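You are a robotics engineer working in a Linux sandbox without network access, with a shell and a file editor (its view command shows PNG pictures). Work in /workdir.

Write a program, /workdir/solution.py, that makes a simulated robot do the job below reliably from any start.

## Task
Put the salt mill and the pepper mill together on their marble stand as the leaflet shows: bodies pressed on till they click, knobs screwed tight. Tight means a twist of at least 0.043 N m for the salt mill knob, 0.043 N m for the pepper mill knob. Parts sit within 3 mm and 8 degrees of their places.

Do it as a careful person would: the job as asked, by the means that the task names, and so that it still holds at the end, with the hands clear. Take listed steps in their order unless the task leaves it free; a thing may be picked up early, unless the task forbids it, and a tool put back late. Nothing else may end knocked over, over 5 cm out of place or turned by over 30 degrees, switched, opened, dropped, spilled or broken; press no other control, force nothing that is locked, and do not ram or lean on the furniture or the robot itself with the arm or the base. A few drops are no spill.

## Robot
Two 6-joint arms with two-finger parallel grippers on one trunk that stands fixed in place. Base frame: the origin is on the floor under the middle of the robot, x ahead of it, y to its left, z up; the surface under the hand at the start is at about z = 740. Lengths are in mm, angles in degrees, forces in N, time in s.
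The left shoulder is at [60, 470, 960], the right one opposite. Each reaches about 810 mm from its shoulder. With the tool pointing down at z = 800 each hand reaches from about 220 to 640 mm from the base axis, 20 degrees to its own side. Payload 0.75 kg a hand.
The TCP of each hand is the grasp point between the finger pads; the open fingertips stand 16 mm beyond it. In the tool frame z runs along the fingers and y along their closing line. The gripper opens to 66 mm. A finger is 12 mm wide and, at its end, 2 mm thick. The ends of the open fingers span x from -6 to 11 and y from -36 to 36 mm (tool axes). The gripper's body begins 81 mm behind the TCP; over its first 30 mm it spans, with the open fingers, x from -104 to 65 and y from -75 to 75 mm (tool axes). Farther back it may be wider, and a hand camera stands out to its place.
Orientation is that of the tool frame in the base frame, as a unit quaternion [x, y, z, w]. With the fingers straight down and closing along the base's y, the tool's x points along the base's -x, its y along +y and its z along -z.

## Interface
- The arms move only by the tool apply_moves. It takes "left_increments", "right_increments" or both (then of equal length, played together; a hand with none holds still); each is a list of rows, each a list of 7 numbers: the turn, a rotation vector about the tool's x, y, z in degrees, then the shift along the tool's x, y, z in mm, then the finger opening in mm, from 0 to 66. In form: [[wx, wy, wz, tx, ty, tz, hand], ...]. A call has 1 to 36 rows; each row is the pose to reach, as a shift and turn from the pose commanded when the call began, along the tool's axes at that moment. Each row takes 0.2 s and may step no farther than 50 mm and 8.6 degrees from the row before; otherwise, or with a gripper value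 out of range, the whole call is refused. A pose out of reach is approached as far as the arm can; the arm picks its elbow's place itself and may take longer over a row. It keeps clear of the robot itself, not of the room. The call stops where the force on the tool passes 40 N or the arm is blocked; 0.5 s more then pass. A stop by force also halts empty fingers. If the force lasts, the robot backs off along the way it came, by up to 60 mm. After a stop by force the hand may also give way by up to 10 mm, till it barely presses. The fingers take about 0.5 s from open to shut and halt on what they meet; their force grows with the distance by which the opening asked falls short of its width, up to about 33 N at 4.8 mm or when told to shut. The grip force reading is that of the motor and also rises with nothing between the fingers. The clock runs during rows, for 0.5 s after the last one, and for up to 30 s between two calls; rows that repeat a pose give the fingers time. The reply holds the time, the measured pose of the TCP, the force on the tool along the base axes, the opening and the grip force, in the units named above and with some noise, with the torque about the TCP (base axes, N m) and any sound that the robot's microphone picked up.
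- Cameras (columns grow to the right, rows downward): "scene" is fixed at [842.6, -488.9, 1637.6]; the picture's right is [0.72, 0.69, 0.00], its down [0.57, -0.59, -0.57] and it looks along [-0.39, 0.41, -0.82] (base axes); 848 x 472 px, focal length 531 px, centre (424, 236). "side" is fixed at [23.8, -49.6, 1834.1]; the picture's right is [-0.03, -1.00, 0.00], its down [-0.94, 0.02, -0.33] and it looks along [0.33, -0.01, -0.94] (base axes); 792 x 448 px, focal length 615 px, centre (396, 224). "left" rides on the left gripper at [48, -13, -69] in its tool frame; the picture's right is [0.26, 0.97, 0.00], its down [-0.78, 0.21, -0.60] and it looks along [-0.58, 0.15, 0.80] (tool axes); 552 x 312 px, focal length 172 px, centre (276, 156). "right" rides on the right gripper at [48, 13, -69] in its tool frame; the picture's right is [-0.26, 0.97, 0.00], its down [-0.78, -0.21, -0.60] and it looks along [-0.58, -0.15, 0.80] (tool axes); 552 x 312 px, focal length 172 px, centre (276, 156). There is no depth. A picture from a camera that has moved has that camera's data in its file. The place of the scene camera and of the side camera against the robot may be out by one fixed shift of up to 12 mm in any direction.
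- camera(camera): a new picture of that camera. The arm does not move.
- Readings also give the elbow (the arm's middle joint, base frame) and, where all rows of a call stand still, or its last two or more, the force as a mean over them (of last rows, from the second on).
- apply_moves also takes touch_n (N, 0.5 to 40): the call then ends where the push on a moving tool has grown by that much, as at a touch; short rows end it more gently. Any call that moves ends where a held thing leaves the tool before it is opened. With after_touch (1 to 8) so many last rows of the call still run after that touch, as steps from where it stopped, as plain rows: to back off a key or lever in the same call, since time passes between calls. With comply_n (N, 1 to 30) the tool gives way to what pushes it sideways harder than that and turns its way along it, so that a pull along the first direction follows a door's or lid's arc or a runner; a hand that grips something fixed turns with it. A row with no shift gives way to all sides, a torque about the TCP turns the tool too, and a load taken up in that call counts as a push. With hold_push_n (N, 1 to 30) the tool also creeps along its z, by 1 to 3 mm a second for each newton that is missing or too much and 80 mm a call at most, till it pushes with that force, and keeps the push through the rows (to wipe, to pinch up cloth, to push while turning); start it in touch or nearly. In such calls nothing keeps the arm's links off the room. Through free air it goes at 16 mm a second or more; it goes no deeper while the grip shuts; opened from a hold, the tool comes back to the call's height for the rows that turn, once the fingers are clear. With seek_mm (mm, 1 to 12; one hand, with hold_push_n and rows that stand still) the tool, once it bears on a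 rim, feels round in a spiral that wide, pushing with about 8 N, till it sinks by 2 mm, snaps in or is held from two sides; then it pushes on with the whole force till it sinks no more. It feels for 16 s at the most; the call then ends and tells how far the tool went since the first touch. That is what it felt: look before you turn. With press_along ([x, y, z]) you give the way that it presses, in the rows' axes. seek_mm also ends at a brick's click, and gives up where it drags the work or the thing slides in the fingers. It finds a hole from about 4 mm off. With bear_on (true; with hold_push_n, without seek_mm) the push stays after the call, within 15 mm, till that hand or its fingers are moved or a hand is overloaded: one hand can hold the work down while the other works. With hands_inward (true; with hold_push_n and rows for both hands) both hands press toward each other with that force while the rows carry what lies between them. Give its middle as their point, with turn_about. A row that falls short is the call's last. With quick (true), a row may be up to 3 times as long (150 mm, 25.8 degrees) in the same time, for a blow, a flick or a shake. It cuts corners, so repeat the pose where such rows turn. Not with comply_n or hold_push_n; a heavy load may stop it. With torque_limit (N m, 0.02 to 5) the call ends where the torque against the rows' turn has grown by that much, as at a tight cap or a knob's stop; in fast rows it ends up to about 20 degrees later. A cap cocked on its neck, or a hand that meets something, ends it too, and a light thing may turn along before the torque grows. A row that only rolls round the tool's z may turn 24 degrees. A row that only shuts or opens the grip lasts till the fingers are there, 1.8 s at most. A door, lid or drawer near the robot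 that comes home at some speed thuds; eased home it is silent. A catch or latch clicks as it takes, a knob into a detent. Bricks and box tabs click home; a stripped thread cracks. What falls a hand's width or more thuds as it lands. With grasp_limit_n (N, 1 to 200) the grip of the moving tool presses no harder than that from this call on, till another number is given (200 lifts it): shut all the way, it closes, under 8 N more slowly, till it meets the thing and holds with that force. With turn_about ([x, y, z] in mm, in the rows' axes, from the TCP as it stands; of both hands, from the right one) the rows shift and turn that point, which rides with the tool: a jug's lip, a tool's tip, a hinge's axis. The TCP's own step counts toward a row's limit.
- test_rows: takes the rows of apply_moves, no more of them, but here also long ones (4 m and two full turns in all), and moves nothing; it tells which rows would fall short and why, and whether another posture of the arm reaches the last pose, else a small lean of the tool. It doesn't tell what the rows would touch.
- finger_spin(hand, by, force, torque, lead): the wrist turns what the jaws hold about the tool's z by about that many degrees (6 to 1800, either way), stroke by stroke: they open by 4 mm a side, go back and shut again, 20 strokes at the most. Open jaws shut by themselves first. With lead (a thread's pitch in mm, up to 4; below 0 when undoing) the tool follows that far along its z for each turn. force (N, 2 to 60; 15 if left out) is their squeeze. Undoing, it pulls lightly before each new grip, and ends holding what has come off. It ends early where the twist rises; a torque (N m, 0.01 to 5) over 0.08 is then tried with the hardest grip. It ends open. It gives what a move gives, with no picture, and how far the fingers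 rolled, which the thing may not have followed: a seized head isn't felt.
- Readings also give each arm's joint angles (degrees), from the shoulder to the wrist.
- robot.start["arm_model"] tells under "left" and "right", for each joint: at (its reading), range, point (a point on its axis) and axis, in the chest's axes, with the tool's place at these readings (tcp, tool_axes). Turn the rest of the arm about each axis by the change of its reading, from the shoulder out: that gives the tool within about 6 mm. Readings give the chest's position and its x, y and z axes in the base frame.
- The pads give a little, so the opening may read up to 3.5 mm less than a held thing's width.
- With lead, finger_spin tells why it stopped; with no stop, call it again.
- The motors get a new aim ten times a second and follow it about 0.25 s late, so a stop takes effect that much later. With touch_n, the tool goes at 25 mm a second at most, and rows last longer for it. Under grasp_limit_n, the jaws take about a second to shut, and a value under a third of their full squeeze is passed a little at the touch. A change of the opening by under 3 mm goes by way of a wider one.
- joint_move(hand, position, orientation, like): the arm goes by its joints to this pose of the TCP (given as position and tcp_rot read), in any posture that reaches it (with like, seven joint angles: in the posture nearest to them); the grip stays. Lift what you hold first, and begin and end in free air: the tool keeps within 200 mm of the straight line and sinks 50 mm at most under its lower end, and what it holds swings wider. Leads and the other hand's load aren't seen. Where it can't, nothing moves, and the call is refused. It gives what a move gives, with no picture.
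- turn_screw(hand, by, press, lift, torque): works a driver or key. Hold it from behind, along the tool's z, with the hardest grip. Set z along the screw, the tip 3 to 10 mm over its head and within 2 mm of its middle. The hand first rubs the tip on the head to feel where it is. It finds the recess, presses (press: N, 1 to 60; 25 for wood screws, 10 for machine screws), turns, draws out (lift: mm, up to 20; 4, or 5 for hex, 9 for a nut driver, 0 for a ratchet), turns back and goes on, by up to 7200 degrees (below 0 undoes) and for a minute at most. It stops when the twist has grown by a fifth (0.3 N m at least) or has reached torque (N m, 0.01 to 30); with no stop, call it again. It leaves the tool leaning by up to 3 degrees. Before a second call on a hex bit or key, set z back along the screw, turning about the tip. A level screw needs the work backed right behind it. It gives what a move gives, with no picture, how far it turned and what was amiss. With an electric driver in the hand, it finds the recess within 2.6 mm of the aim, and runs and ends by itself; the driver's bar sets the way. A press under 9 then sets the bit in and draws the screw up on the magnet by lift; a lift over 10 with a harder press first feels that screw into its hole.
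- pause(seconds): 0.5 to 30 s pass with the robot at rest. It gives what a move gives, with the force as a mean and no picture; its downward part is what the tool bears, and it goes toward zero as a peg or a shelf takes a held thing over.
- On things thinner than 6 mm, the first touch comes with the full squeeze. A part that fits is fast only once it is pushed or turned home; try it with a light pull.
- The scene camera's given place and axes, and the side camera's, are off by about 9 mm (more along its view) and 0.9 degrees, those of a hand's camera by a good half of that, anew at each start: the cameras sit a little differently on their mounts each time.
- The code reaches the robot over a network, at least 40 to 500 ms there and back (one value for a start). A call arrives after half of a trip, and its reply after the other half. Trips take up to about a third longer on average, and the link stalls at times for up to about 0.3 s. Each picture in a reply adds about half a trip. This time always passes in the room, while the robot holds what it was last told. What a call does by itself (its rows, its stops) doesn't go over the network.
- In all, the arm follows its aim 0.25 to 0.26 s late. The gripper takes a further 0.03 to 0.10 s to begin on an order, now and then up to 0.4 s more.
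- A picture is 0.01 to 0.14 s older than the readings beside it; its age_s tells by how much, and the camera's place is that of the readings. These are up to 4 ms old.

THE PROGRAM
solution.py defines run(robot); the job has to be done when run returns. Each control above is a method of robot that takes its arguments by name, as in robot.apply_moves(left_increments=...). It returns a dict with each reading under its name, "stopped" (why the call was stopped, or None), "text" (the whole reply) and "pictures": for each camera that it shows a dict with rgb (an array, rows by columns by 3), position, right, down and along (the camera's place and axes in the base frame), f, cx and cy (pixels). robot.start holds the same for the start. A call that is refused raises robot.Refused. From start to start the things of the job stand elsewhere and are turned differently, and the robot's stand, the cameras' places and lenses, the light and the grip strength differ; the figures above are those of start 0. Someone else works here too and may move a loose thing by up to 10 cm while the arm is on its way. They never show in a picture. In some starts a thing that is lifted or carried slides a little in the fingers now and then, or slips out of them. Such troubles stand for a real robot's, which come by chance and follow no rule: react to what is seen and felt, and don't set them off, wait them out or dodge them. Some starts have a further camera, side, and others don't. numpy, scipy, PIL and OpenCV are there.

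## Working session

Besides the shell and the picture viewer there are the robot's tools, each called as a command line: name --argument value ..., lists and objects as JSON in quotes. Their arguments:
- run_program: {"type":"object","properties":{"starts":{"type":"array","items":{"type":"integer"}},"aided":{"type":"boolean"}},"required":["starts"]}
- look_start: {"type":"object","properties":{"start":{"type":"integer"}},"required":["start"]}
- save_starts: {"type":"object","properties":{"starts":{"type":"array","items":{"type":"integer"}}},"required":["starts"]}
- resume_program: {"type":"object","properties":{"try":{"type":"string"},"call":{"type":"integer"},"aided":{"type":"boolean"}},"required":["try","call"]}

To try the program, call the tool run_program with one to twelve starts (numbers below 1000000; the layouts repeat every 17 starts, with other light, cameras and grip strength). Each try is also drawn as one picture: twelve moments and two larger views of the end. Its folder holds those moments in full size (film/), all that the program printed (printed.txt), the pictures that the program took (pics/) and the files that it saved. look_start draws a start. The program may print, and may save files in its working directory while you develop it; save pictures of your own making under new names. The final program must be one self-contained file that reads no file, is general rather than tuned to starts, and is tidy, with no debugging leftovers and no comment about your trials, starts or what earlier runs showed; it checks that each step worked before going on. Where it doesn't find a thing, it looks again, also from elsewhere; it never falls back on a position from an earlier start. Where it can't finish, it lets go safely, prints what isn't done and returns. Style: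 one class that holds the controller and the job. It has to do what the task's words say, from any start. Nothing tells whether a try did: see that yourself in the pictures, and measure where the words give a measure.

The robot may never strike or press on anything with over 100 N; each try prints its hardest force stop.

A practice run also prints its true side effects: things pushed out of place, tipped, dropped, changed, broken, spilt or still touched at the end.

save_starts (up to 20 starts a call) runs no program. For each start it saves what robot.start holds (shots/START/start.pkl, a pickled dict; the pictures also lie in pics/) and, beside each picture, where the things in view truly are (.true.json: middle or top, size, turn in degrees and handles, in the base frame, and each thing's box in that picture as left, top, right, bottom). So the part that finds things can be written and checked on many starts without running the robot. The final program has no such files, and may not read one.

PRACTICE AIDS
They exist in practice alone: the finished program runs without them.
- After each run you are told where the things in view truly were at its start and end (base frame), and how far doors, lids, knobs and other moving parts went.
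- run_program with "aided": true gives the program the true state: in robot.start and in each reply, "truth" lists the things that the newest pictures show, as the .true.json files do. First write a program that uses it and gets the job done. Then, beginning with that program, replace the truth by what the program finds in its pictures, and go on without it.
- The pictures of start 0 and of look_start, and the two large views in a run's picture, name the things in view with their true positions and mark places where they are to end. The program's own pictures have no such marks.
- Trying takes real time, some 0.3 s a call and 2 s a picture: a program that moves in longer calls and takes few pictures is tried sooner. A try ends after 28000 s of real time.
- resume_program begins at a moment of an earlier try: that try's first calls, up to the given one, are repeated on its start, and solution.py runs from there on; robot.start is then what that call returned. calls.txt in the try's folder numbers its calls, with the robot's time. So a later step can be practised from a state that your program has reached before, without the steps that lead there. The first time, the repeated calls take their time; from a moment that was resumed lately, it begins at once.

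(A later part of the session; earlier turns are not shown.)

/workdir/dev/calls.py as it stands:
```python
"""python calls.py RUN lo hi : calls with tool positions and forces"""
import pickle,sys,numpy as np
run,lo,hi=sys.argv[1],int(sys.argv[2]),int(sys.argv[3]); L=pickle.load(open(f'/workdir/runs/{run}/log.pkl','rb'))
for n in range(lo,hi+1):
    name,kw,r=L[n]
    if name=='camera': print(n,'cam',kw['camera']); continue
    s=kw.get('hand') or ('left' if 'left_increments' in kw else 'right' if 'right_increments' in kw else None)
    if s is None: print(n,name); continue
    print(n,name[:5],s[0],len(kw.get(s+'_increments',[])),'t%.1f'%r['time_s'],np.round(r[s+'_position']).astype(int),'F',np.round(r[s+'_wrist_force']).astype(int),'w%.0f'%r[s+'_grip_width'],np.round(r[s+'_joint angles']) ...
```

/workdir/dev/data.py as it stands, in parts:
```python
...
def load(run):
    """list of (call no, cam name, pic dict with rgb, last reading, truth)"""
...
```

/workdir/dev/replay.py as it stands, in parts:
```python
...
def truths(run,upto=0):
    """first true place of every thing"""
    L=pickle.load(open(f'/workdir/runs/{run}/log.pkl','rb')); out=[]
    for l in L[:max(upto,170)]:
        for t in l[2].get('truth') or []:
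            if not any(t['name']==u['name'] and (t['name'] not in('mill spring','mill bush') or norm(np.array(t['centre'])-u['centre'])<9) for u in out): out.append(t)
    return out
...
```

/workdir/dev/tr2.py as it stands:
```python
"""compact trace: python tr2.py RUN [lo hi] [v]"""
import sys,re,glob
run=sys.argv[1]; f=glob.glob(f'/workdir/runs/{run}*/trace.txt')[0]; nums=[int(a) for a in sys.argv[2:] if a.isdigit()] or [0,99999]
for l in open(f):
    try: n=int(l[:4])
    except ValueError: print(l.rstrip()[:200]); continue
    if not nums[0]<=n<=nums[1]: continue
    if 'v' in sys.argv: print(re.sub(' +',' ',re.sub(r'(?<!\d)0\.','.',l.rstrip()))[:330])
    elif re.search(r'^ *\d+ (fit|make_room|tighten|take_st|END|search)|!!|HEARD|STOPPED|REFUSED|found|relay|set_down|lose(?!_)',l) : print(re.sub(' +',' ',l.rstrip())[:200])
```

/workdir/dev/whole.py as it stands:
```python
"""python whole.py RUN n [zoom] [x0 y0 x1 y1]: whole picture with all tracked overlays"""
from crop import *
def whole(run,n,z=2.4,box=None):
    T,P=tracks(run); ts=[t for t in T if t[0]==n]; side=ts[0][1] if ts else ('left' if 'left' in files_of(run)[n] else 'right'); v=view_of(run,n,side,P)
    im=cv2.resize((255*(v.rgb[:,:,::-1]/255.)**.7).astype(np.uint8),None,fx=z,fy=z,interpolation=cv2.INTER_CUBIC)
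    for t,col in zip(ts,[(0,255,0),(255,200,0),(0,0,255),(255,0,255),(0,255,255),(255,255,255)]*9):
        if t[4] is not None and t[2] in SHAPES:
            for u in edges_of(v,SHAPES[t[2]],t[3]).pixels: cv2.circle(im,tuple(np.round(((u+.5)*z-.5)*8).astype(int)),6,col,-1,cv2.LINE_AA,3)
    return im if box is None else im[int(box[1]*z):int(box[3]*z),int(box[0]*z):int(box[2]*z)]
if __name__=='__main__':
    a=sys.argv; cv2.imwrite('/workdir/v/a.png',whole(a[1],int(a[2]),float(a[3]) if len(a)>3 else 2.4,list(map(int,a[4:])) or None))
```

```bash
cd /workdir/dev; export OMP_NUM_THREADS=1 OPENBLAS_NUM_THREADS=1; python - <<'E'
from whole import *
from replay import *
a=whole('037_start12',193,1.7); b=whole('037_start12',194,1.7)
cv2.imwrite('/workdir/v/a.png',np.vstack([a,b]))
for t in truths('037_start12'): print(t['name'],t['centre'],t.get('turn'),t['tilt'])
E
```

```text
marble mill stand [419.0, 0.0, 751.0] None 0
salt mill foot [326.0, 351.0, 761.0] None 0
salt mill shaft [478.0, 220.0, 831.0] None 0
salt burr ring [536.0, 206.0, 749.0] None 0
mill spring [276.0, -68.0, 751.0] None 0
mill bush [316.0, 178.0, 760.0] None 0
salt mill top [417.0, 338.0, 769.0] None 0
pepper mill foot [433.0, -181.0, 761.0] None 0
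pepper mill shaft [486.0, -313.0, 831.0] None 0
pepper burr ring [491.0, -379.0, 761.0] None 0
mill spring [482.0, -440.0, 763.0] None 0
mill bush [276.0, -166.0, 750.0] None 11
pepper mill top [315.0, -430.0, 769.0] None 0
salt mill body [606.0, 342.0, 766.0] None 91
salt mill knob [384.0, -111.0, 750.0] None 0
pepper mill body [570.0, -368.0, 790.0] None 0
```

View /workdir/v/a.png

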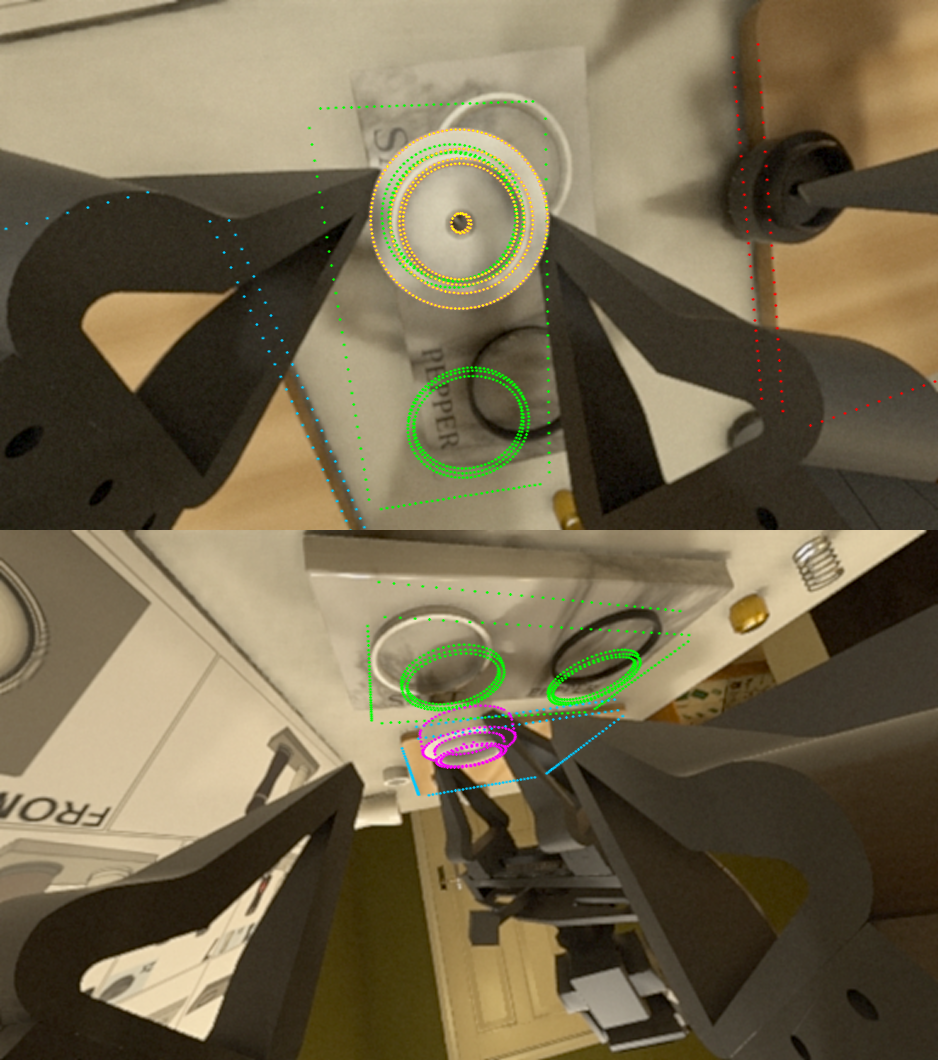

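```bash
cd /workdir/dev; cat moved.py; for s in 12 8 11 2 4 10; do echo == $s; python moved.py 037_start$s | cut -c1-130 | head -0; done; python - <<'E'
import pickle,numpy as np
for s in (12,8,11,2,4,10):
    L=pickle.load(open(f'/workdir/runs/037_start{s}/log.pkl','rb')); last=None; out=[]
    for n,l in enumerate(L):
        for t in l[2].get('truth') or []:
            if 'stand' in t['name']:
                c=np.array(t['centre']); 
                if last is None or np.abs(c-last).max()>1.5: out.append((n,l[0][:5],c.astype(int).tolist(),t.get('turn_deg') or t.get('yaw'))); last=c
    print(s,out[:14])
print(t)
E
python calls.py 037_start12 160 194
```

```text
"""python moved.py RUN : when did things move while not held (from the truth)"""
import sys,glob,pickle,numpy as np
run=glob.glob(f'/workdir/runs/{sys.argv[1]}*')[0]
L=pickle.load(open(run+'/log.pkl','rb')); last={}
pat=sys.argv[2] if len(sys.argv)>2 else ''
for n,(name,kw,r) in enumerate(L):
    if name not in('camera','start'): continue
    hands=[np.array(r[s+'_position']) for s in('left','right') if s+'_position' in r]
    for t in r.get('truth') or []:
        c=np.array(t['centre']); k=t['name']
        if k in('mill spring','mill bush'):
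            ks=[q for q in last if q.startswith(k)]
            if n==0: k=k+str(len(ks))
            elif len(ks)<2 and all(np.linalg.norm(last[q][1]-c)>3 for q in ks): k=k+str(len(ks))
            else: k=min(ks,key=lambda q:np.linalg.norm(last[q][1]-c))
        if k in last and pat in k:
            m,c0,t0=last[k]
            if (np.linalg.norm(c-c0)>4 or abs(t.get('tilt',0)-t0)>8) and (pat or n-m>14): print(k,m,'->',n,c0.astype(int),t0,c.astype(int),t.get('tilt'))
        last[k]=(n,c,t.get('tilt',0))
== 12
== 8
== 11
== 2
== 4
== 10
12 [(0, 'start', [419, 0, 751], 168.0), (137, 'joint', [421, -5, 752], 168.0), (138, 'pause', [429, -29, 751], 173.0)]
8 [(0, 'start', [504, 104, 751], -90.0)]
11 [(0, 'start', [395, 55, 751], -41.0)]
2 [(0, 'start', [331, -54, 751], -89.0), (251, 'apply', [333, -51, 751], -89.0)]
4 [(0, 'start', [506, 54, 751], -100.0)]
10 [(0, 'start', [477, -42, 751], -99.0)]
{'name': 'pepper mill body', 'centre': [474.0, -93.0, 820.0], 'size': [54.0, 54.0, 100.0], 'yaw': 149.0, 'tilt': 0, 'foot_top_z': [770.0, 870.0]}
160 joint r 0 t261.5 [ 273 -470 1040] F [7 0 3] w66 [ -1 -28   0 121   1  86  -3] [ 272 -470 1043]  
161 pause
162 joint r 0 t265.8 [272 -48 819] F [ -5 -12   2] w66 [ 66  42   0  73  -5  78 155] [274 -44 825]  
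163 pause
164 cam right
165 joint r 0 t269.1 [278 -36 869] F [ 4  7 -2] w66 [ 66  36   0  73  -6  78 155] [280 -32 888]  
166 joint r 0 t272.5 [280 -77 869] F [ 7 10 -4] w66 [ 57  16   0 110  14  35 -45] [283 -74 883]  
167 joint r 0 t273.7 [274 -87 824] F [-4 -5  3] w66 [ 57  22   0 110  15  35 -46] [277 -83 828]  
168 pause
169 cam right
170 joint r 0 t277.1 [ 272 -472 1040] F [7 0 4] w66 [ -1 -29   0 121   0  86  -3] [ 272 -473 1043]  
171 pause
172 joint l 0 t310.3 [350 307 884] F [-8  5  1] w66 [ 34  15   0 107  -8  75 -19] [355 304 888]  
173 joint l 0 t311.5 [344 311 849] F [-7  5  1] w66 [ 34  21   0 107  -8  74 -19] [348 310 853]  
174 pause
175 cam left
176 apply l 7 t315.7 [333 333 798] F [ 2 -2  5] w66 [ 32  25   0 113  -9  64 -19] []  
177 cam left
178 apply l 3 t317.6 [326 343 774] F [ 2 -1  5] w66 [ 31  28   0 116 -10  60 -19] []  
179 cam left
180 apply l 1 t319.2 [327 345 770] F [ 2 -2  4] w66 [ 30  28   0 116  -9  58 -20] []  
181 apply l 1 t320.3 [326 345 769] F [ 3 -1  3] w66 [ 30  28   0 116  -9  58 -20] []  
182 apply l 1 t321.4 [325 346 769] F [-6  3  3] w66 [ 30  28   0 116  -9  58 -20] []  
183 apply l 1 t322.4 [325 346 769] F [-5  3  2] w66 [ 30  28   0 116  -9  58 -20] []  
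184 apply l 1 t324.0 [324 346 768] F [-8  4  4] w53 [ 30  28   0 116  -9  59 -20] []  
185 apply l 1 t325.1 [324 346 769] F [-4  1  1] w53 [ 30  28   0 116  -9  59 -20] []  
186 apply l 6 t327.1 [323 347 825] F [-1  0 -8] w53 [ 30  20   0 116  -8  68 -22] []  
187 cam left
188 joint l 0 t330.1 [ 443  172 1057] F [ 1 -2 -5] w53 [ 42   5   0  90 -11  55 -83] [ 444  171 1078]  
189 joint l 0 t332.0 [463  -8 807] F [-9 11  3] w53 [  53   49    0   65  -13   41 -146] [468 -13 818]  
190 pause
191 joint r 0 t336.4 [488 -96 843] F [-11  -7   4] w66 [  27   46    0   73   52   61 -105] [492 -92 852]  
192 pause
193 cam left
194 cam right
```

```bash
cd /workdir/dev; python calls.py 037_start12 128 143; python - <<'E'
import pickle,numpy as np
L=pickle.load(open(f'/workdir/runs/037_start12/log.pkl','rb'))
for n in range(132,141):
    print(n,L[n][0],[(t['centre'],t['yaw'],t['tilt']) for t in L[n][2].get('truth') or [] if 'stand' in t['name']], L[n][2].get('right_elbow'), L[n][2].get('left_elbow'),L[n][2].get('heard'))
E
```

```text
128 pause
129 joint l 0 t214.2 [607 400 862] F [-16  -2   1] w66 [  -4   46    0   62   34   76 -101] [613 401 872]  
130 pause
131 cam left
132 joint l 0 t219.1 [591 322 867] F [ 0  1 -6] w66 [ 20  43   0  61 -12  73  85] [597 319 892]  
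133 pause
134 cam left
135 joint l 0 t222.8 [ 272  467 1040] F [8 1 4] w66 [ -2 -29   0 121   4  87  -1] [ 271  467 1042]  
136 pause
137 joint r 0 t226.9 [291 -28 819] F [ -8 -12   2] w66 [  58   46    0   67   11   78 -142] [294 -23 826]  
138 pause
139 cam right
140 joint r 0 t231.1 [278 -55 822] F [ 7 12 -5] w66 [ 59  26   0 102  13  38 -41] [279 -50 837]  
141 pause
142 cam right
143 joint r 0 t234.7 [ 273 -471 1042] F [7 0 3] w66 [ -1 -29   0 121   1  86  -3] [ 272 -472 1044]  
132 joint_move [([419.0, 0.0, 751.0], 168.0, 0)] [-33.0, -469.0, 1251.1] [295.2, 385.8, 1137.0] None
133 pause [([419.0, 0.0, 751.0], 168.0, 0)] [-33.0, -469.0, 1251.1] [295.2, 385.8, 1137.0] None
134 camera [([419.0, 0.0, 751.0], 168.0, 0)] None None None
135 joint_move [([419.0, 0.0, 751.0], 168.0, 0)] [-33.0, -469.0, 1251.1] [-31.9, 466.1, 1252.0] None
136 pause [([419.0, 0.0, 751.0], 168.0, 0)] [-33.0, -469.0, 1251.1] [-31.9, 466.1, 1252.0] None
137 joint_move [([421.0, -5.0, 752.0], 168.0, 0)] [194.9, -253.0, 1128.0] [-31.9, 466.1, 1252.0] None
138 pause [([429.0, -29.0, 751.0], 173.0, 0)] [194.9, -253.0, 1127.0] [-31.9, 466.1, 1252.0] None
139 camera [([429.0, -29.0, 751.0], 173.0, 0)] None None None
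140 joint_move [([429.0, -29.0, 751.0], 173.0, 0)] [155.8, -309.8, 1201.9] [-31.9, 466.1, 1252.0] None
```

```bash
cd /workdir/dev; python tr2.py 037_start8 | cut -c1-220 | grep -v ' lose ' | head -90; python moved.py 037_start8 | head -40
```

```text
 4 take_stock [t6 r191 c1]
 94 found Psha0.39 Ssha0.35 Sfoo0.34 Pfoo0.51 Stop0.39 Ptop0.52 Pbus0.42 Sbus0.29 Pbod0.54 Sbod0.40 Pkno0.43 Skno0.26 Prin0.43 Srin0.41 Sspr0.18 Pspr0.20 missing []
 124 STOPPED stopped (right hand): the force on the tool passed its limit at 40 N (the readings are from after the stop); the commanded pose is now the measured one
 124 !! stopped (right hand): the force on the tool passed its limit at 40 N (the readings are from after the stop); the commanded pose is now the measured one
 126 take_stock [t216 r419 c38]
 216 fit foot salt [t329 r517 c43]
 219 !! the body is not where it was
 221 fit foot salt [t344 r532 c46]
 242 found Sbod0.32 missing []
 251 found Sbod0.40 missing []
 265 STOPPED stopped (left hand): the held thing left the tool; the commanded pose is now the measured one
 265 !! the foot slipped out of the fingers
 267 fit foot salt [t420 r605 c54]
 293 found Sfoo0.28/14 missing []
 302 found Sfoo0.37/15 missing []
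 359 fit foot pepper [t612 r1808 c141]
 372 REFUSED joint_move it found no way there; nothing moved
 402 fit shaft salt [t672 r1882 c145]
 406 !! the shaft is not where it was
 408 fit shaft salt [t684 r1893 c147]
 438 found Ssha0.23/4 missing []
 448 found Ssha0.05/5 missing []
 461 REFUSED joint_move it found no way there; nothing moved
 463 REFUSED joint_move it found no way there; nothing moved
 500 fit shaft pepper [t816 r2030 c157]
 503 !! the shaft is not where it was
 505 fit shaft pepper [t826 r2041 c158]
 724 !! the shaft is not to be found
 724 fit shaft pepper [t1131 r2372 c197]
 848 found Psha0.00/95 missing []
 948 found Psha0.03/91 missing []
 957 found Psha0.06/88 missing []
 966 found Psha0.06/89 missing []
 966 relay Pshaft [t1564 r2804 c296]
 981 set_down left
 995 relay Pshaft [t1636 r2869 c306]
 999 !! the shaft is not where it was
1001 fit shaft pepper [t1674 r2913 c328]
1207 !! the shaft is not to be found
1207 fit shaft pepper [t1954 r3165 c363]
1408 !! the shaft is not to be found
1408 fit shaft pepper [t2236 r3409 c399]
1613 !! the shaft is not to be found
1613 fit ring salt [t2538 r3669 c442]
1630 REFUSED joint_move it found no way there; nothing moved
1662 fit spring salt [t2627 r3766 c447]
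1706 fit body salt [t2697 r3862 c452]
1798 HEARD snap
1809 fit bush salt [t2821 r4078 c464]
1865 fit top salt [t2894 r4181 c469]
1925 fit knob salt [t2974 r4298 c475]
1939 !! the knob slipped out of the fingers
1940 STOPPED stopped (left hand): the held thing left the tool; the commanded pose is now the measured one
1942 fit knob salt [t2999 r4321 c477]
1997 found Skno0.06 missing [('shaft', 'pepper')]
2009 found Skno0.06/8 missing [('shaft', 'pepper')]
2018 found Skno0.10 missing [('shaft', 'pepper')]
2194 found Psha0.06/93 missing []
2202 relay Sknob [t3391 r4730 c550]
2214 set_down right
2227 relay Sknob [t3446 r4789 c557]
2231 !! the knob is not where it was
2233 fit knob salt [t3461 r4803 c560]
2264 found Skno0.04/90 missing [('shaft', 'pepper')]
2274 found Skno0.01 missing [('shaft', 'pepper')]
2282 found Skno0.15 missing [('shaft', 'pepper')]
2372 found Psha0.02/89 missing []
2472 relay Sknob [t3822 r5166 c629]
2487 set_down left
2503 !! the knob is not where it was
2505 fit knob salt [t3903 r5236 c642]
2552 found Skno0.12 missing [('shaft', 'pepper')]
2561 found Skno0.19 missing [('shaft', 'pepper')]
2647 found Psha0.07/94 missing []
2747 relay Sknob [t4268 r5594 c709]
2759 set_down left
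2775 !! the knob is not where it was
2777 fit knob salt [t4338 r5659 c720]
2828 found Skno0.05/90 missing [('shaft', 'pepper')]
2837 found Skno0.03 missing [('shaft', 'pepper')]
2850 found Skno0.11 missing [('shaft', 'pepper')]
2940 found Psha0.07/92 missing []
3056 REFUSED joint_move it found no way there; nothing moved
3058 REFUSED joint_move it found no way there; nothing moved
3097 tighten salt [t4827 r6148 c803]
3464 END t5464 r7408 c830 m545
salt burr ring 1640 -> 1658 [510 158 926] 1 [510 156 777] 0
mill spring0 1685 -> 1702 [511 157 930] 0 [510 155 792] 0
salt mill body 1736 -> 1752 [511 157 971] 0 [510 158 842] 0
salt mill top 1898 -> 1918 [510 155 935] 1 [511 156 888] 0
```

```bash
cd /workdir/dev; python calls.py 037_start8 116 127; python tr2.py 037_start8 216 222 v;  python tr2.py 037_start8 402 408 v; python - <<'E'
import pickle,numpy as np
L=pickle.load(open(f'/workdir/runs/037_start8/log.pkl','rb'))
for nm in ('salt mill shaft','pepper mill shaft','salt mill body','salt mill knob'):
    last=None; out=[]
    for n,l in enumerate(L):
        for t in l[2].get('truth') or []:
            if nm==t['name']:
                c=np.array(t['centre']); 
                if last is None or np.abs(c-last).max()>4: out.append((n,c.astype(int).tolist(),t['tilt'])); last=c
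    print(nm,out[:10])
E
```

```text
116 pause
117 cam left
118 joint l 0 t201.7 [519 312 925] F [ 2 -1 -5] w66 [ 24  39   0  59 -12  97 147] [522 311 945]  
119 joint l 0 t204.5 [ 265  462 1044] F [6 0 5] w66 [ -2 -29   0 120   5  89  -1] [ 265  462 1046]  
120 pause
121 joint r 0 t208.8 [ 599 -177  808] F [-23  -8   2] w66 [ 20  66   0  31  28  80 -92] [ 603 -173  819]  
122 pause
123 cam right
124 joint r 0 t212.2 [ 608 -172  849] F [4 1 3] w66 [ 20  63   0  31  28  80 -92] [ 618 -168  971]  stopped (right hand): the force on the t
125 joint r 0 t215.1 [ 275 -477 1041] F [7 0 3] w66 [  0 -29   0 121  -2  86  -3] [ 274 -478 1043]  
126 pause
127 joint l 0 t235.7 [268 433 968] F [2 1 5] w66 [  4 -11   0 123   7  89   5] [268 432 968]  
 216 identify [t329 r503 c39]
 216 fit foot salt [t329 r517 c43]
 216 fell_into_place foot salt [t329 r517 c43]
 216 . plan l t15 o66 c.6
 216 pick Sfoot [t329 r524 c46]
 219 . l:Sfoo.44 l:Sbod.02
 219 lose Sbody
 219 !! the body is not where it was
 221 fit foot salt [t344 r532 c46]
 221 fell_into_place foot salt [t344 r532 c46]
 221 search [t344 r541 c46]
 402 fit shaft salt [t672 r1882 c145]
 402 fell_into_place shaft salt [t672 r1882 c145]
 402 . plan l t25 o32 c.1
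 402 pick Sshaft [t672 r1884 c147]
 406 . l:Ssha.11
 406 lose Sshaft
 406 !! the shaft is not where it was
 408 fit shaft salt [t684 r1893 c147]
 408 fell_into_place shaft salt [t684 r1893 c147]
 408 search [t684 r1893 c147]
salt mill shaft [(0, [532, 375, 831], 0), (265, [512, 292, 761], 93)]
pepper mill shaft [(0, [536, -163, 831], 0), (460, [536, -164, 886], 1), (462, [516, -83, 865], 29), (463, [485, 48, 952], 31), (464, [476, 115, 917], 25), (465, [513, 157, 874], 2), (471, [511, 156, 865], 0), (474, [511, 154, 855], 1), (475, [508, 155, 847], 0), (489, [509, 156, 838], 1)]
salt mill body [(0, [493, 458, 802], 0), (111, [433, 446, 802], 0), (112, [406, 441, 802], 0), (1721, [406, 441, 860], 0), (1723, [480, 297, 980], 18), (1724, [510, 158, 993], 0), (1730, [511, 157, 983], 0), (1733, [511, 158, 976], 0), (1735, [511, 157, 971], 0), (1739, [512, 158, 963], 0)]
salt mill knob [(0, [287, 139, 750], 0), (1939, [270, 123, 751], 132)]
```

```bash
cd /workdir/dev; python calls.py 037_start8 252 267; python - <<'E'
import pickle,numpy as np
L=pickle.load(open(f'/workdir/runs/037_start8/log.pkl','rb'))
for n in range(260,270):
    print(n,[(t['name'][:15],t['centre'],t['tilt']) for t in L[n][2].get('truth') or [] if t['name'] in('salt mill shaft','salt mill foot')],L[n][2].get('heard'))
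for n in range(1933,1943):
    print(n,[(t['name'][:15],t['centre'],t['tilt']) for t in L[n][2].get('truth') or [] if t['name'] in('salt mill knob',)],L[n][2].get('heard'))
print(L[264][1],L[265][1])
E
python calls.py 037_start8 1925 1942;python tr2.py 037_start8 1925 1942 v
```

```text
252 joint l 0 t401.4 [420 569 852] F [-8 -4  2] w66 [ -24   21    0  106   18   65 -134] [425 572 856]  
253 pause
254 cam left
255 apply l 7 t405.3 [420 557 794] F [2 1 4] w66 [ -22   27    0  109   20   55 -136] []  
256 cam left
257 apply l 3 t407.0 [418 549 769] F [2 2 4] w66 [ -21   30    0  110   21   50 -136] []  
258 cam left
259 apply l 1 t408.4 [418 549 765] F [3 2 4] w66 [ -21   30    0  111   21   49 -136] []  
260 apply l 1 t409.3 [417 549 764] F [-3  0  3] w66 [ -21   30    0  111   21   50 -136] []  
261 apply l 1 t410.9 [417 548 764] F [3 2 3] w53 [ -21   31    0  111   21   50 -136] []  
262 apply l 1 t411.9 [417 547 764] F [2 2 1] w53 [ -21   31    0  111   21   50 -136] []  
263 apply l 6 t413.8 [415 546 822] F [-1 -1 -8] w53 [ -21   22    0  110   19   58 -133] []  
264 cam left
265 joint l 0 t416.6 [ 521  398 1050] F [1 0 4] w0 [  5   2   0  96  11  53 -58] [ 522  390 1077]  stopped (left hand): the held thing left
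266 joint l 0 t418.3 [ 270  462 1040] F [ 7 -1  2] w0 [ -2 -28   0 120   5  88  -1] [ 267  464 1043]  
267 pause
260 [('salt mill foot', [412.0, 550.0, 749.0], 0), ('salt mill shaft', [532.0, 375.0, 831.0], 0)] None
261 [('salt mill foot', [412.0, 550.0, 749.0], 0), ('salt mill shaft', [532.0, 375.0, 831.0], 0)] None
262 [('salt mill foot', [412.0, 549.0, 749.0], 0), ('salt mill shaft', [532.0, 375.0, 831.0], 0)] None
263 [('salt mill foot', [410.0, 549.0, 803.0], 0), ('salt mill shaft', [532.0, 375.0, 831.0], 0)] None
264 [('salt mill foot', [410.0, 549.0, 803.0], 0), ('salt mill shaft', [532.0, 375.0, 831.0], 0)] None
265 [('salt mill foot', [594.0, 443.0, 756.0], 14), ('salt mill shaft', [512.0, 292.0, 761.0], 93)] None
266 [('salt mill foot', [594.0, 443.0, 755.0], 15), ('salt mill shaft', [512.0, 292.0, 759.0], 95)] None
267 [('salt mill foot', [594.0, 443.0, 755.0], 15), ('salt mill shaft', [512.0, 292.0, 759.0], 95)] None
268 [('salt mill foot', [594.0, 443.0, 755.0], 15), ('salt mill shaft', [512.0, 292.0, 759.0], 95)] None
269 [('salt mill foot', [594.0, 443.0, 755.0], 15), ('salt mill shaft', [512.0, 292.0, 759.0], 95)] None
1933 [('salt mill knob', [287.0, 139.0, 750.0], 0)] None
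1934 [('salt mill knob', [287.0, 139.0, 750.0], 0)] None
1935 [('salt mill knob', [287.0, 139.0, 750.0], 0)] None
1936 [('salt mill knob', [287.0, 139.0, 750.0], 0)] None
1937 [('salt mill knob', [287.0, 139.0, 750.0], 0)] None
1938 [('salt mill knob', [287.0, 139.0, 750.0], 0)] None
1939 [('salt mill knob', [270.0, 123.0, 751.0], 132)] None
1940 [('salt mill knob', [270.0, 123.0, 751.0], 132)] None
1941 [('salt mill knob', [270.0, 123.0, 751.0], 132)] None
1942 [('salt mill knob', [270.0, 123.0, 751.0], 132)] None
{'camera': 'left'} {'hand': 'left', 'position': [521.6866994306847, 389.8424453765224, 1076.613346254014], 'like': [7.253585068732456, -0.2595009947163067, 0.0, 93.79229814235912, 7.64682751095294, 53.04017798397604, -53.40973871966155], 'orientation': [0.46267712886294765, 0.8364674089218418, 0.05492377569548085, 0.28850567949708067]}
1925 pause
1926 apply l 1 t2976.6 [ 267  463 1038] F [ 6 -1  1] w32 [ -2 -28   0 121   5  88  -1] []  
1927 joint l 0 t2979.1 [294 104 838] F [-7 11  1] w32 [ 58  43   0  71  -2  92 -14] [298 100 844]  
1928 pause
1929 cam left
1930 apply l 7 t2983.5 [291 129 786] F [ 1 -2  3] w32 [ 57  44   0  80  -3  82 -13] []  
1931 cam left
1932 apply l 3 t2985.6 [288 139 762] F [ 2 -2  4] w32 [ 57  45   0  83  -4  78 -12] []  
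1933 cam left
1934 apply l 1 t2987.3 [288 142 758] F [ 2 -3  3] w32 [ 57  45   0  84  -4  76 -12] []  
1935 apply l 1 t2988.4 [288 142 758] F [0 2 3] w32 [ 57  45   0  84  -4  76 -12] []  
1936 apply l 1 t2989.5 [287 141 758] F [-1  3  3] w32 [ 57  45   0  84  -4  76 -12] []  
1937 apply l 1 t2990.9 [286 141 757] F [ 1 -1  1] w16 [ 58  45   0  84  -4  76 -12] []  
1938 apply l 1 t2991.9 [286 141 757] F [-2  3  1] w16 [ 58  45   0  84  -4  76 -12] []  
1939 apply l 6 t2994.1 [284 142 814] F [ 1 -2 -6] w0 [ 58  39   0  84  -4  83 -12] []  
1940 joint l 0 t2995.2 [284 141 815] F [-2  3  0] w0 [ 58  39   0  84  -4  83 -12] [ 267  462 1042]  stopped (left hand): the held thing left
1941 joint l 0 t2997.6 [ 269  462 1040] F [ 6 -1  3] w0 [ -2 -28   0 120   4  89  -1] [ 267  462 1042]  
1942 pause
1925 fit knob salt [t2974 r4298 c475]
1925 fell_into_place knob salt [t2974 r4298 c475]
1925 . plan l t-25 o32 c.8
1925 pick Sknob [t2974 r4300 c477]
1937 . l:Skno.53 l:Skno.36 l:Skno.30 w16.2
1939 lose Sknob
1939 !! the knob slipped out of the fingers
1940 STOPPED stopped (left hand): the held thing left the tool; the commanded pose is now the measured one
1942 fit knob salt [t2999 r4321 c477]
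1942 fell_into_place knob salt [t2999 r4321 c477]
1942 search [t2999 r4321 c477]
```

```bash
cd /workdir/dev; python tr2.py 037_start11 | cut -c1-200 | grep -v ' lose \|REFUSED\|set_down' | head -70; cat > where.py <<'E'
"""python where.py RUN name... : the true places of things over a run"""
import pickle,sys,numpy as np,glob
L=pickle.load(open(glob.glob(f'/workdir/runs/{sys.argv[1]}*')[0]+'/log.pkl','rb'))
nums=[int(a) for a in sys.argv[2:] if a.isdigit()] or [0,99999]
for nm in [a for a in sys.argv[2:] if not a.isdigit()]:
    last=None; out=[]
    for n,l in enumerate(L):
        if nums[0]<=n<=nums[1]:
            c=[(np.array(t['centre']),t['tilt']) for t in l[2].get('truth') or [] if nm in t['name']]
            if c and (last is None or any(min(np.abs(a[0]-b[0]).max()+abs(a[1]-b[1])/2 for b in last)>3.5 for a in c)):
                out.append('%d:'%n+'+'.join('%d,%d,%d/%d'%(*a[0],a[1]) for a in c)); last=c
    print(nm,' '.join(out[:24]))
E
```

```text
 4 take_stock [t6 r4 c1]
 94 found Psha0.36 Ssha0.29 Pfoo0.49 Sfoo0.36 Stop0.40 Ptop0.38/22 Sbus0.26/32 Pbus0.34 Pbod0.55 Sbod0.47 Skno0.33 Pkno0.33 Prin0.36 Srin0.39 Sspr0.30 Pspr0.17/90 missing []
 136 found Ptop0.46/19 Sbus0.28/32 Pkno0.41 Sspr0.33 Pspr0.25/90 missing []
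 136 fit foot salt [t191 r239 c51]
 187 fit foot pepper [t261 r329 c59]
 191 !! the ring is not where it was
 194 fit foot pepper [t272 r340 c61]
 231 found Prin0.19 missing []
 239 found Prin0.21 missing []
 285 fit shaft salt [t405 r500 c71]
 338 fit shaft pepper [t459 r565 c79]
 386 fit ring salt [t510 r621 c85]
 445 fit ring pepper [t576 r699 c92]
 500 fit spring salt [t635 r760 c97]
 544 fit spring pepper [t699 r1844 c191]
 548 !! the spring is not where it was
 550 fit spring pepper [t710 r1854 c193]
 584 found Pspr0.08/90 missing []
 592 found Pspr0.10/90 missing []
 596 !! the spring is not where it was
 598 fit spring pepper [t778 r1916 c198]
 632 found Pspr0.05/90 missing []
 640 found Pspr0.06/90 missing []
 644 !! the spring is not where it was
 646 fit spring pepper [t845 r1984 c204]
 680 found Pspr0.02/90 missing []
 688 found Pspr0.02/90 missing []
 743 fit body salt [t976 r2129 c214]
 840 HEARD snap
 851 fit body pepper [t1100 r2350 c230]
 927 !! the pepper body does not click
 947 !! the body is not where it was
 949 fit body pepper [t1229 r2585 c242]
1082 found Pbod0.14/90 missing []
1178 found Pbod0.13/90 missing []
1188 !! the body is not to be found
1188 fit body pepper [t1554 r3242 c284]
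1197 found Pbod0.08/90 missing []
1297 found Pbod0.02/90 missing []
1393 found Pbod0.08/90 missing []
1403 found Pbod0.07/90 missing []
1413 found Pbod0.02/105 missing []
1421 !! the body is not to be found
1421 fit body pepper [t1921 r3927 c360]
1447 found Pbod0.01/99 missing []
1545 found Pbod0.01/84 missing []
1646 found Pbod0.06/98 missing []
1654 found Pbod0.05/98 missing []
1658 !! the body is not where it was
1660 fit body pepper [t2270 r4656 c402]
1687 found Pbod0.02/106 missing []
1789 found Pbod0.06/90 missing []
1799 found Pbod0.07/90 missing []
1809 found Pbod0.03/102 missing []
1817 found Pbod0.02/91 missing []
1817 relay Pbody [t2499 r5139 c446]
1821 !! the body is not where it was
1823 fit bush salt [t2526 r5190 c455]
1866 found Pbod0.00/91 missing []
1964 found Pbod0.09/90 missing []
1974 found Pbod0.03/99 missing []
1982 found Pbod0.01/100 missing []
2026 !! the salt body does not click
2030 !! the bush cannot be put down as it is held
2030 !! the bush cannot be put down as it is held
2030 !! the bush cannot be put down as it is held
2030 !! the bush cannot be put down as it is held
2030 !! the bush cannot be put down as it is held
2030 !! the bush cannot be put down as it is held
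2030 !! the bush cannot be put down as it is held
```

```bash
cd /workdir/dev; python where.py 037_start11 'pepper burr' spring 'pepper mill body' 'pepper mill shaft' 'pepper mill foot' 0 1000; python tr2.py 037_start11 187 194 v | tail -5; python tr2.py 037_start11 445 500 v | head -30; python tr2.py 037_start11 544 743 v | grep -v 'lose\|close_looks\|fell_into\|identify\|search' | cut -c1-250
```

```text
pepper burr 0:352,-342,761/0 459:350,-343,817/0 461:450,-171,921/13 462:436,23,953/5 468:440,22,954/6 469:441,24,946/6 472:441,23,936/5 473:437,26,931/5 476:436,27,926/5 478:437,26,919/5 479:438,26,908/5 480:438,26,897/6 481:439,27,885/6 482:439,27,874/6 483:438,26,863/6 484:438,26,850/5 485:438,26,841/6 486:437,25,827/5 487:436,26,816/5 488:436,26,805/5 489:436,26,793/5 491:438,25,777/0 927:440,27,779/5 929:428,16,933/8
spring 0:416,456,763/0+402,-366,746/90 513:415,456,822/3+402,-366,746/90 515:442,294,949/43+402,-366,746/90 516:358,92,956/2+402,-366,746/90 519:358,92,947/1+402,-366,746/90 521:358,93,937/1+402,-366,746/90 522:359,92,932/1+402,-366,746/90 524:359,92,928/1+402,-366,746/90 526:360,92,921/1+402,-366,746/90 527:360,93,910/1+402,-366,746/90 528:359,93,899/1+402,-366,746/90 529:360,93,887/1+402,-366,746/90 530:360,93,875/1+402,-366,746/90 531:360,94,863/1+402,-366,746/90 532:359,94,851/1+402,-366,746/90 533:359,94,837/1+402,-366,746/90 534:360,93,828/1+402,-366,746/90 535:360,93,816/1+402,-366,746/90 536:359,94,803/1+402,-366,746/90 538:360,94,792/0+402,-366,746/90 703:360,94,792/0+408,-365,806/90 705:360,94,792/0+491,-186,957/57 706:360,94,792/0+436,25,954/2 713:360,94,792/0+438,27,947/2
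pepper mill body 0:578,-276,790/0 863:576,-276,847/0 865:529,-131,987/8 866:435,26,991/1 875:439,25,981/0 878:440,25,975/0 879:441,24,969/0 882:438,26,965/0 884:439,25,957/0 885:438,25,947/0 886:438,25,934/1 887:439,26,923/1 888:439,25,912/1 889:439,25,901/1 890:439,26,889/1 891:438,26,879/0 892:438,26,868/0 893:438,26,856/0 894:438,26,844/0 897:437,26,840/0 902:437,26,832/1 917:437,24,825/0 918:438,25,821/0 926:442,28,821/3
pepper mill shaft 0:486,-213,831/0 353:484,-215,887/0 355:485,-102,952/8 356:437,25,875/2 363:440,25,865/1 366:437,29,856/1 367:437,27,851/1 373:437,27,846/1 374:438,27,842/1 375:438,26,838/1 926:442,29,839/3 929:434,23,993/8 935:432,17,1057/2 936:273,-471,1011/27 938:322,-118,847/21 941:325,-117,834/22 945:210,-110,809/51
pepper mill foot 0:428,-224,761/0 253:426,-225,817/1 255:278,-264,888/22 256:301,-59,882/29 257:328,127,973/19 258:446,21,812/2 259:440,25,811/2 264:434,24,786/1 267:438,24,780/0 268:438,24,773/0 272:438,25,768/0 929:428,15,923/8 935:431,15,987/2 936:241,-470,948/21 938:297,-112,781/16 941:299,-111,768/16 945:266,-109,765/47
 191 lose Pring
 191 !! the ring is not where it was
 194 fit foot pepper [t272 r340 c61]
 194 fell_into_place foot pepper [t272 r340 c61]
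 194 search [t272 r373 c61]
 445 fit ring pepper [t576 r699 c92]
 445 fell_into_place ring pepper [t576 r699 c92]
 445 . plan r t50 o48 c2.8
 445 pick Pring [t576 r701 c94]
 457 . r:Prin.45 r:Pspr.25 r:Ptop.53 r:Prin.51 r:Prin.42 w33.1
 460 . r:Prin.49
 460 insert right Pring [t593 r717 c94]
 463 . view
 467 . r:Psha.45 r:Prin.13 r:Prin.18 RECAP.00
 468 . l:stan.35 l:Pfoo.41 l:Psha.34 => [ 1.25 -1.8 ] h183.9 l.4 T[440 22 954]/6 T[438 26 837]/0
 471 . >175.0:175.9(2.6,F4) r:Psha.43 r:Prin.41 l:stan.35 l:Pfoo.42 l:Psha.32 l:Prin.28 l:Prin.30 RECAP.00
 471 . => [ 2.81 -1.34] h176.5 l1.3 T[441 24 945]/6 T[438 26 837]/0
 472 . >166.0:167.0(4.1,F4)
 472 thread Pring 157 shaft 4
 475 . >161.0:161.8(1.6,F3) r:Psha.51 r:Prin.45 l:stan.35 l:Pfoo.42 l:Psha.35 l:Prin.25 l:Prin.29 RECAP.00
 475 . => [-.94 .69] h162.3 l.1 T[437 26 931]/5 T[438 26 837]/0
 478 . >157.9:157.3(1.7,F3) >153.4:154.2(.6,F3) >149.0:149.8(.6,F4)
 478 lower Pring shaft 27
 489 . >138.5:139.4(.2,F4) >127.3:128.3(.6,F4) >116.0:116.6(1.1,F4) >104.8:105.2(1.4,F4) >93.5:93.9(.6,F3) >82.3:81.3(.4,F2) >71.0:72.2(.6,F4) >59.8:58.3(1.2,F3) >48.5:47.1(1.7,F4) >37.3:36.7(1.6,F5) >26.0:24.2(1.3,F4)
 492 inspect Pring
 494 . r:stan.31 r:Pfoo.40 r:Psha.45 r:Prin.47 l:stan.45 l:Pfoo.38 l:Psha.39 l:Prin.45 => [-.17 -.76] h9.9 l.1 T[438 25 777]/0 T[438 24 837]/0
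 496 . r:stan.25 r:Pfoo.41 r:Psha.44 r:Prin.47 l:stan.46 l:Pfoo.39 l:Psha.40 l:Prin.43 => [-.1 -.66] h10.0 l.1 T[438 25 777]/0 T[438 24 837]/0
 500 fit spring salt [t635 r760 c97]
 500 fell_into_place spring salt [t635 r760 c97]
 500 . plan l t40 o32 c.5
 500 pick Sspring [t635 r766 c100]
 544 fit spring pepper [t699 r1844 c191]
 544 . plan r t50 o32 c2.5
 544 . plan r t65 o32 c5.8
 544 pick Pspring [t699 r1846 c193]
 548 . r:Pspr.17
 548 !! the spring is not where it was
 550 fit spring pepper [t710 r1854 c193]
 584 found Pspr.08/90 missing []
 584 . view
 587 . r:Pbus.18 r:Pspr.27 => Pspring [ 397.3 -367.2 746.1] l90 T[ 402 -366 746]/90
 587 . NOVIEW
 587 . view
 590 . r:Pbod.58 r:Pspr.23 => Pspring [ 396.9 -367.6 746.2] l90 T[ 402 -366 746]/90
 592 found Pspr.10/90 missing []
 592 . plan r t50 o32 c2.5
 592 . plan r t65 o32 c5.8
 592 pick Pspring [t766 r1908 c198]
 596 . r:Pspr.19
 596 !! the spring is not where it was
 598 fit spring pepper [t778 r1916 c198]
 632 found Pspr.05/90 missing []
 632 . view
 635 . r:Pbus.18 r:Pspr.27 => Pspring [ 397. -368.8 746.1] l90 T[ 402 -366 746]/90
 635 . NOVIEW
 635 . view
 638 . r:Pbod.64 r:Pspr.21 => Pspring [ 396.9 -368.8 746.1] l90 T[ 402 -366 746]/90
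 640 found Pspr.06/90 missing []
 640 . plan r t50 o32 c2.6
 640 . plan r t65 o32 c5.8
 640 pick Pspring [t833 r1974 c203]
 644 . r:Pspr.17
 644 !! the spring is not where it was
 646 fit spring pepper [t845 r1984 c204]
 680 found Pspr.02/90 missing []
 680 . view
 683 . r:Pbus.35 r:Pspr.22 => Pspring [ 395.9 -367.6 746.1] l90 T[ 402 -366 746]/90
 683 . NOVIEW
 683 . view
 686 . r:Pbod.63 r:Pspr.20 => Pspring [ 395.9 -367.6 746.1] l90 T[ 402 -366 746]/90
 688 found Pspr.02/90 missing []
 688 . plan r t50 o32 c2.6
 688 . plan r t65 o32 c5.8
 688 pick Pspring [t901 r2033 c209]
 701 . r:Pspr.21 r:Ptop.56 r:Pspr.27 r:Pspr.29 w12.0
 704 . r:Pspr.45
 704 insert right Pspring [t926 r2055 c210]
 707 . view
 712 . r:Psha.48 r:Pspr.43 l:Psha.38 l:stan.56 l:Pspr.36 => [-1.59 -.55] h183.4 l2.0 T[437 25 954]/2 T[438 25 837]/0
 715 . >175.0:176.7(1.2,F-0) r:Psha.56 r:stan.01 r:Pspr.45 l:Psha.39 l:stan.60 l:Pspr.26 l:Pspr.28 RECAP.00
 715 . => [-.3 .72] h177.7 l.2 T[438 27 947]/2 T[438 25 837]/0
 716 . >166.0:169.1(1.7,F5)
 716 thread Pspring 157 shaft 1.60
 719 . >161.0:162.7(1.3,F4) r:Psha.55 r:stan.03 r:Pspr.45 l:Psha.42 l:stan.45 l:Pspr.29 l:Pspr.31 RECAP.00
 719 . => [.19 1.5 ] h162.4 l.4 T[438 28 931]/2 T[438 25 837]/0
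 722 . >157.9:157.7(1.0,F2) >153.5:154.0(1.1,F4) >149.0:150.3(.7,F5)
 722 lower Pspring shaft 34
 732 . >138.6:139.9(.3,F4) >126.8:129.1(.9,F4) >115.1:116.2(1.6,F4) >103.4:104.3(1.9,F4) >91.6:92.8(1.8,F4) >79.9:81.4(1.6,F4) >68.2:68.5(.9,F3) >56.5:55.2(1.0,F4) >44.7:46.1(1.3,F4) >33.0:34.6(.6,F4)
 735 inspect Pspring
 737 . r:stan.41 r:Pfoo.46 r:Psha.53 r:Prin.46 r:Pspr.22 l:Psha.44 l:stan.46 => [-.24 .4 ] h22.0 l.4 T[438 26 792]/0 T[438 25 837]/0
 739 . r:stan.41 r:Pfoo.46 r:Psha.51 r:Prin.41 r:Pspr.24 l:Psha.44 l:stan.43 => [.37 1.17] h23.6 l.8 T[438 26 792]/0 T[438 25 837]/0
 743 fit body salt [t976 r2129 c214]
 743 . plan l t25 o64 c.1
 743 pick Sbody [t976 r2134 c218]
```

```bash
cd /workdir/dev; python tr2.py 037_start11 884 949 v | cut -c1-300; python calls.py 037_start11 915 930 | cut -c1-100;  python calls.py 037_start11 832 842 | cut -c1-100
```

```text
 884 . >157.4:157.7(1.0,F4) >153.2:155.9(1.3,F4) >149.0:149.8(.1,F3)
 884 lower Pbody shaft 36
 894 . >138.3:139.5(.7,F4) >126.8:126.9(.8,F5) >115.3:115.9(1.2,F4) >103.9:104.5(.7,F4) >92.4:93.3(1.0,F4) >80.9:81.6(1.1,F2) >69.4:71.3(1.2,F4) >58.0:60.1(1.3,F4) >46.5:48.1(1.7,F4) >35.0:36.4(1.9,F5)
 894 thread Pbody 28 foot 1.80
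 897 . >32.0:33.4(2.5,F4) r:stan.78 r:Psha.60 r:Pfoo.17 r:Pbod.46 l:stan.28 l:Pfoo.29 l:Prin.33 l:Psha.45 l:Pbod.41 => [-.7 2.79] h32.9 l.6 T[437 26 840]/0 T[438 25 767]/0
 900 . >32.0:31.7(.7,F3) r:stan.68 r:Psha.47 r:Pbod.43 l:stan.28 l:Pfoo.27 l:Psha.26 l:Pbod.41 => [-.06 .12] h31.7 l.5 T[438 24 839]/0 T[438 25 767]/0
 903 . >27.8:29.2(1.6,F2) >23.9:24.3(1.7,F4) >20.0:20.5(1.6,F4)
 903 lower Pbody foot 26
 904 . >25.0:23.6(2.4,F-0)
 904 thread Pbody 18 foot 1.10
 907 . >22.0:20.9(1.3,F3) r:stan.63 r:Psha.43 r:Pbod.57 l:stan.26 l:Pfoo.34 l:Psha.52 l:Pbod.30 => [ .34 -1.17] h21.1 l.3 T[438 23 829]/1 T[438 25 767]/0
 910 . >22.0:20.8(1.0,F-2) r:stan.64 r:Psha.43 r:Pbod.59 l:stan.25 l:Pfoo.30 l:Psha.55 l:Pbod.30 => [-.48 -1.09] h21.1 l.3 T[438 23 829]/1 T[438 25 767]/0
 913 . >22.0:21.8(1.4,F-1) r:stan.70 r:Psha.42 r:Pbod.56 l:stan.25 l:Pfoo.33 l:Psha.40 l:Pbod.34 => [ 1.18 -1.06] h22.2 l.6 T[439 24 830]/1 T[438 25 767]/0
 916 . >22.0:22.7(.9,F1) r:stan.60 r:Psha.48 r:Pfoo.20 r:Pbod.54 l:stan.24 l:Pfoo.31 l:Psha.49 l:Pbod.29 l:Pbod.36 RECAP.00
 916 . => [-.41 .98] h22.4 l.4 T[438 25 830]/1 T[438 25 767]/0
 921 . >18.3:17.2(1.2,F0) >14.1:13.8(.6,F4) >10.0:13.6(1.7,F7) r:stan.65 r:Psha.40 r:Pfoo.20 r:Pbod.53 l:stan.27 l:Pfoo.40 l:Psha.46 l:Pbod.36 => [-.29 .91] h12.8 l.5 T[439 25 820]/0 T[438 25 767]/0
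 921 press right Pbody
 927 !! the pepper body does not click
 930 REFUSED joint_move it found no way there; nothing moved
 931 REFUSED joint_move it found no way there; nothing moved
 932 REFUSED joint_move it found no way there; nothing moved
 937 set_down right [t1210 r2547 c241]
 947 . r:Pbod.08 r:Pbod.06
 947 lose Pbody [t1224 r2577 c242]
 947 !! the body is not where it was
 949 fit body pepper [t1229 r2585 c242]
 949 fell_into_place body pepper [t1229 r2585 c242]
 949 search [t1229 r2585 c242]
915 cam right
916 cam left
917 apply r 1 t1178.4 [430  28 872] F [ -7 -11   0] w50 [ 58  39   0  75 -25  34  37] []  
918 apply r 2 t1179.6 [431  28 868] F [2 2 4] w50 [ 58  40   0  75 -25  34  37] []  
919 apply r 1 t1180.7 [432  29 868] F [1 1 7] w50 [ 58  40   0  75 -26  33  37] []  
920 cam right
921 cam left
922 apply r 1 t1183.7 [432  29 867] F [ -8 -12   6] w50 [ 58  40   0  75 -26  33  37] []  
923 apply r 1 t1184.7 [434  30 867] F [1 1 8] w50 [ 58  40   0  75 -26  32  38] []  
924 apply r 1 t1185.8 [434  31 867] F [ 2  2 11] w50 [ 58  40   0  75 -27  32  38] []  
925 apply r 1 t1186.8 [434  31 867] F [-1 -2 13] w50 [ 58  40   0  75 -27  32  38] []  
926 apply r 1 t1187.8 [436  33 867] F [ 0  1 15] w50 [ 58  40   0  75 -27  31  39] []  
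927 apply r 2 t1189.0 [437  35 867] F [ 2  3 16] w50 [ 58  40   0  75 -28  30  39] []  
928 apply r 2 t1190.2 [437  35 868] F [ 6 10 -2] w50 [ 58  40   0  75 -28  30  39] []  
929 apply r 16 t1194.3 [ 431   28 1022] F [-10 -13  -8] w50 [ 57  32   0  57 -14  58  19] []  
930 joint l 0 t1197.2 [ 543  254 1063] F [ 2  0 -6] w64 [   4   18    0   94   84   66 -131] [ 540  
832 apply l 1 t1076.8 [355  97 873] F [ 9 -9 -4] w50 [ 47  18   0 107  22  34 -55] []  
833 cam left
834 cam right
835 apply l 1 t1079.3 [355  98 872] F [ 9 -9 -5] w50 [ 47  18   0 107  22  32 -55] []  
836 cam left
837 cam right
838 apply l 1 t1081.9 [355  97 871] F [ 8 -8 -3] w50 [ 47  18   0 108  21  31 -55] []  
839 apply l 3 t1083.4 [354  97 863] F [-1  2  5] w50 [ 47  19   0 108  22  30 -55] []  
840 apply l 1 t1084.5 [354  96 862] F [-5  4  6] w50 [ 47  19   0 108  23  30 -56] [] snap 
841 apply l 1 t1085.5 [354  95 862] F [ 2 -2 -4] w50 [ 47  19   0 108  23  30 -56] []  
842 apply l 1 t1086.9 [355  95 863] F [ 5 -5 -1] w64 [ 47  19   0 108  23  29 -56] []  
```

```bash
cd /workdir/dev; python where.py 037_start11 'pepper burr' 'pepper mill body' 'pepper mill shaft' 'pepper mill foot' 915 2500; python - <<'E'
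import pickle,numpy as np,glob
for f in sorted(glob.glob('/workdir/runs/03[4-7]_*/log.pkl')):
    L=pickle.load(open(f,'rb'))
    print(f[14:26],[(n,l[0][:3],l[2]['heard']) for n,l in enumerate(L) if l[2].get('heard')])
L=pickle.load(open('/workdir/runs/037_start11/log.pkl','rb'))
print(L[920][2].keys())
E
sed -n 918,924p ../runs/037_start11/calls.txt | cut -c1-200
```

```text
pepper burr 915:438,24,777/0 927:440,27,779/5 929:428,16,933/8 935:431,16,997/2 936:245,-470,957/21 938:299,-113,790/16 941:302,-112,777/16 945:259,-109,772/47 1132:261,-107,772/51 1212:264,-107,772/54 1298:266,-107,772/58 1373:268,-107,772/63 1533:271,-107,772/65
pepper mill body 915:438,25,830/1 917:437,24,825/0 918:438,25,821/0 926:442,28,821/3 929:433,21,976/8 935:432,17,1040/2 936:260,-470,997/21 938:311,-116,832/16 941:313,-115,818/16 945:227,-109,801/47 1132:228,-107,799/51 1220:229,-107,797/55 1306:229,-107,795/59 1361:230,-107,792/62 1582:234,-106,791/63
pepper mill shaft 915:438,25,837/0 924:441,28,838/2 928:443,31,839/5 929:434,23,993/8 935:432,17,1057/2 936:273,-471,1011/27 938:322,-118,847/21 941:325,-117,834/22 945:210,-110,809/51 1145:213,-108,808/53 1281:216,-107,807/55 1451:219,-107,807/57
pepper mill foot 915:438,25,767/0 927:439,26,769/5 929:428,15,923/8 935:431,15,987/2 936:241,-470,948/21 938:297,-112,781/16 941:299,-111,768/16 945:266,-109,765/47 1099:269,-107,766/50 1198:271,-107,766/54 1276:274,-107,767/57 1336:276,-107,767/61 1449:279,-107,767/63
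034_start0/l [(431, 'app', 'thud'), (516, 'app', 'thud')]
035_start0/l [(633, 'app', 'snap'), (714, 'app', 'snap')]
035_start1/l [(905, 'app', 'snap'), (1012, 'app', 'snap')]
036_start10/ [(1097, 'app', 'snap')]
036_start13/ [(643, 'app', 'snap'), (760, 'app', 'snap')]
036_start2/l [(786, 'app', 'snap'), (1076, 'app', 'pop'), (1165, 'app', 'snap'), (1170, 'app', 'thud')]
036_start8/l [(666, 'app', 'snap'), (798, 'app', 'snap')]
037_start10/ [(710, 'app', 'snap'), (784, 'app', 'snap')]
037_start11/ [(840, 'app', 'snap')]
037_start12/ []
037_start2/l [(834, 'app', 'snap'), (929, 'app', 'snap'), (1526, 'app', 'pop'), (1572, 'app', 'snap')]
037_start4/l [(633, 'app', 'snap'), (708, 'app', 'snap'), (1725, 'app', 'pop'), (1726, 'app', 'snap')]
037_start8/l [(1798, 'app', 'snap')]
dict_keys(['stopped', 'taken', 'truth', 'pictures'])
918 1179.6 s apply_moves
919 1180.7 s apply_moves
920 1181.1 s camera
921 1182.2 s camera
922 1183.7 s apply_moves
923 1184.7 s apply_moves
924 1185.8 s apply_moves
```

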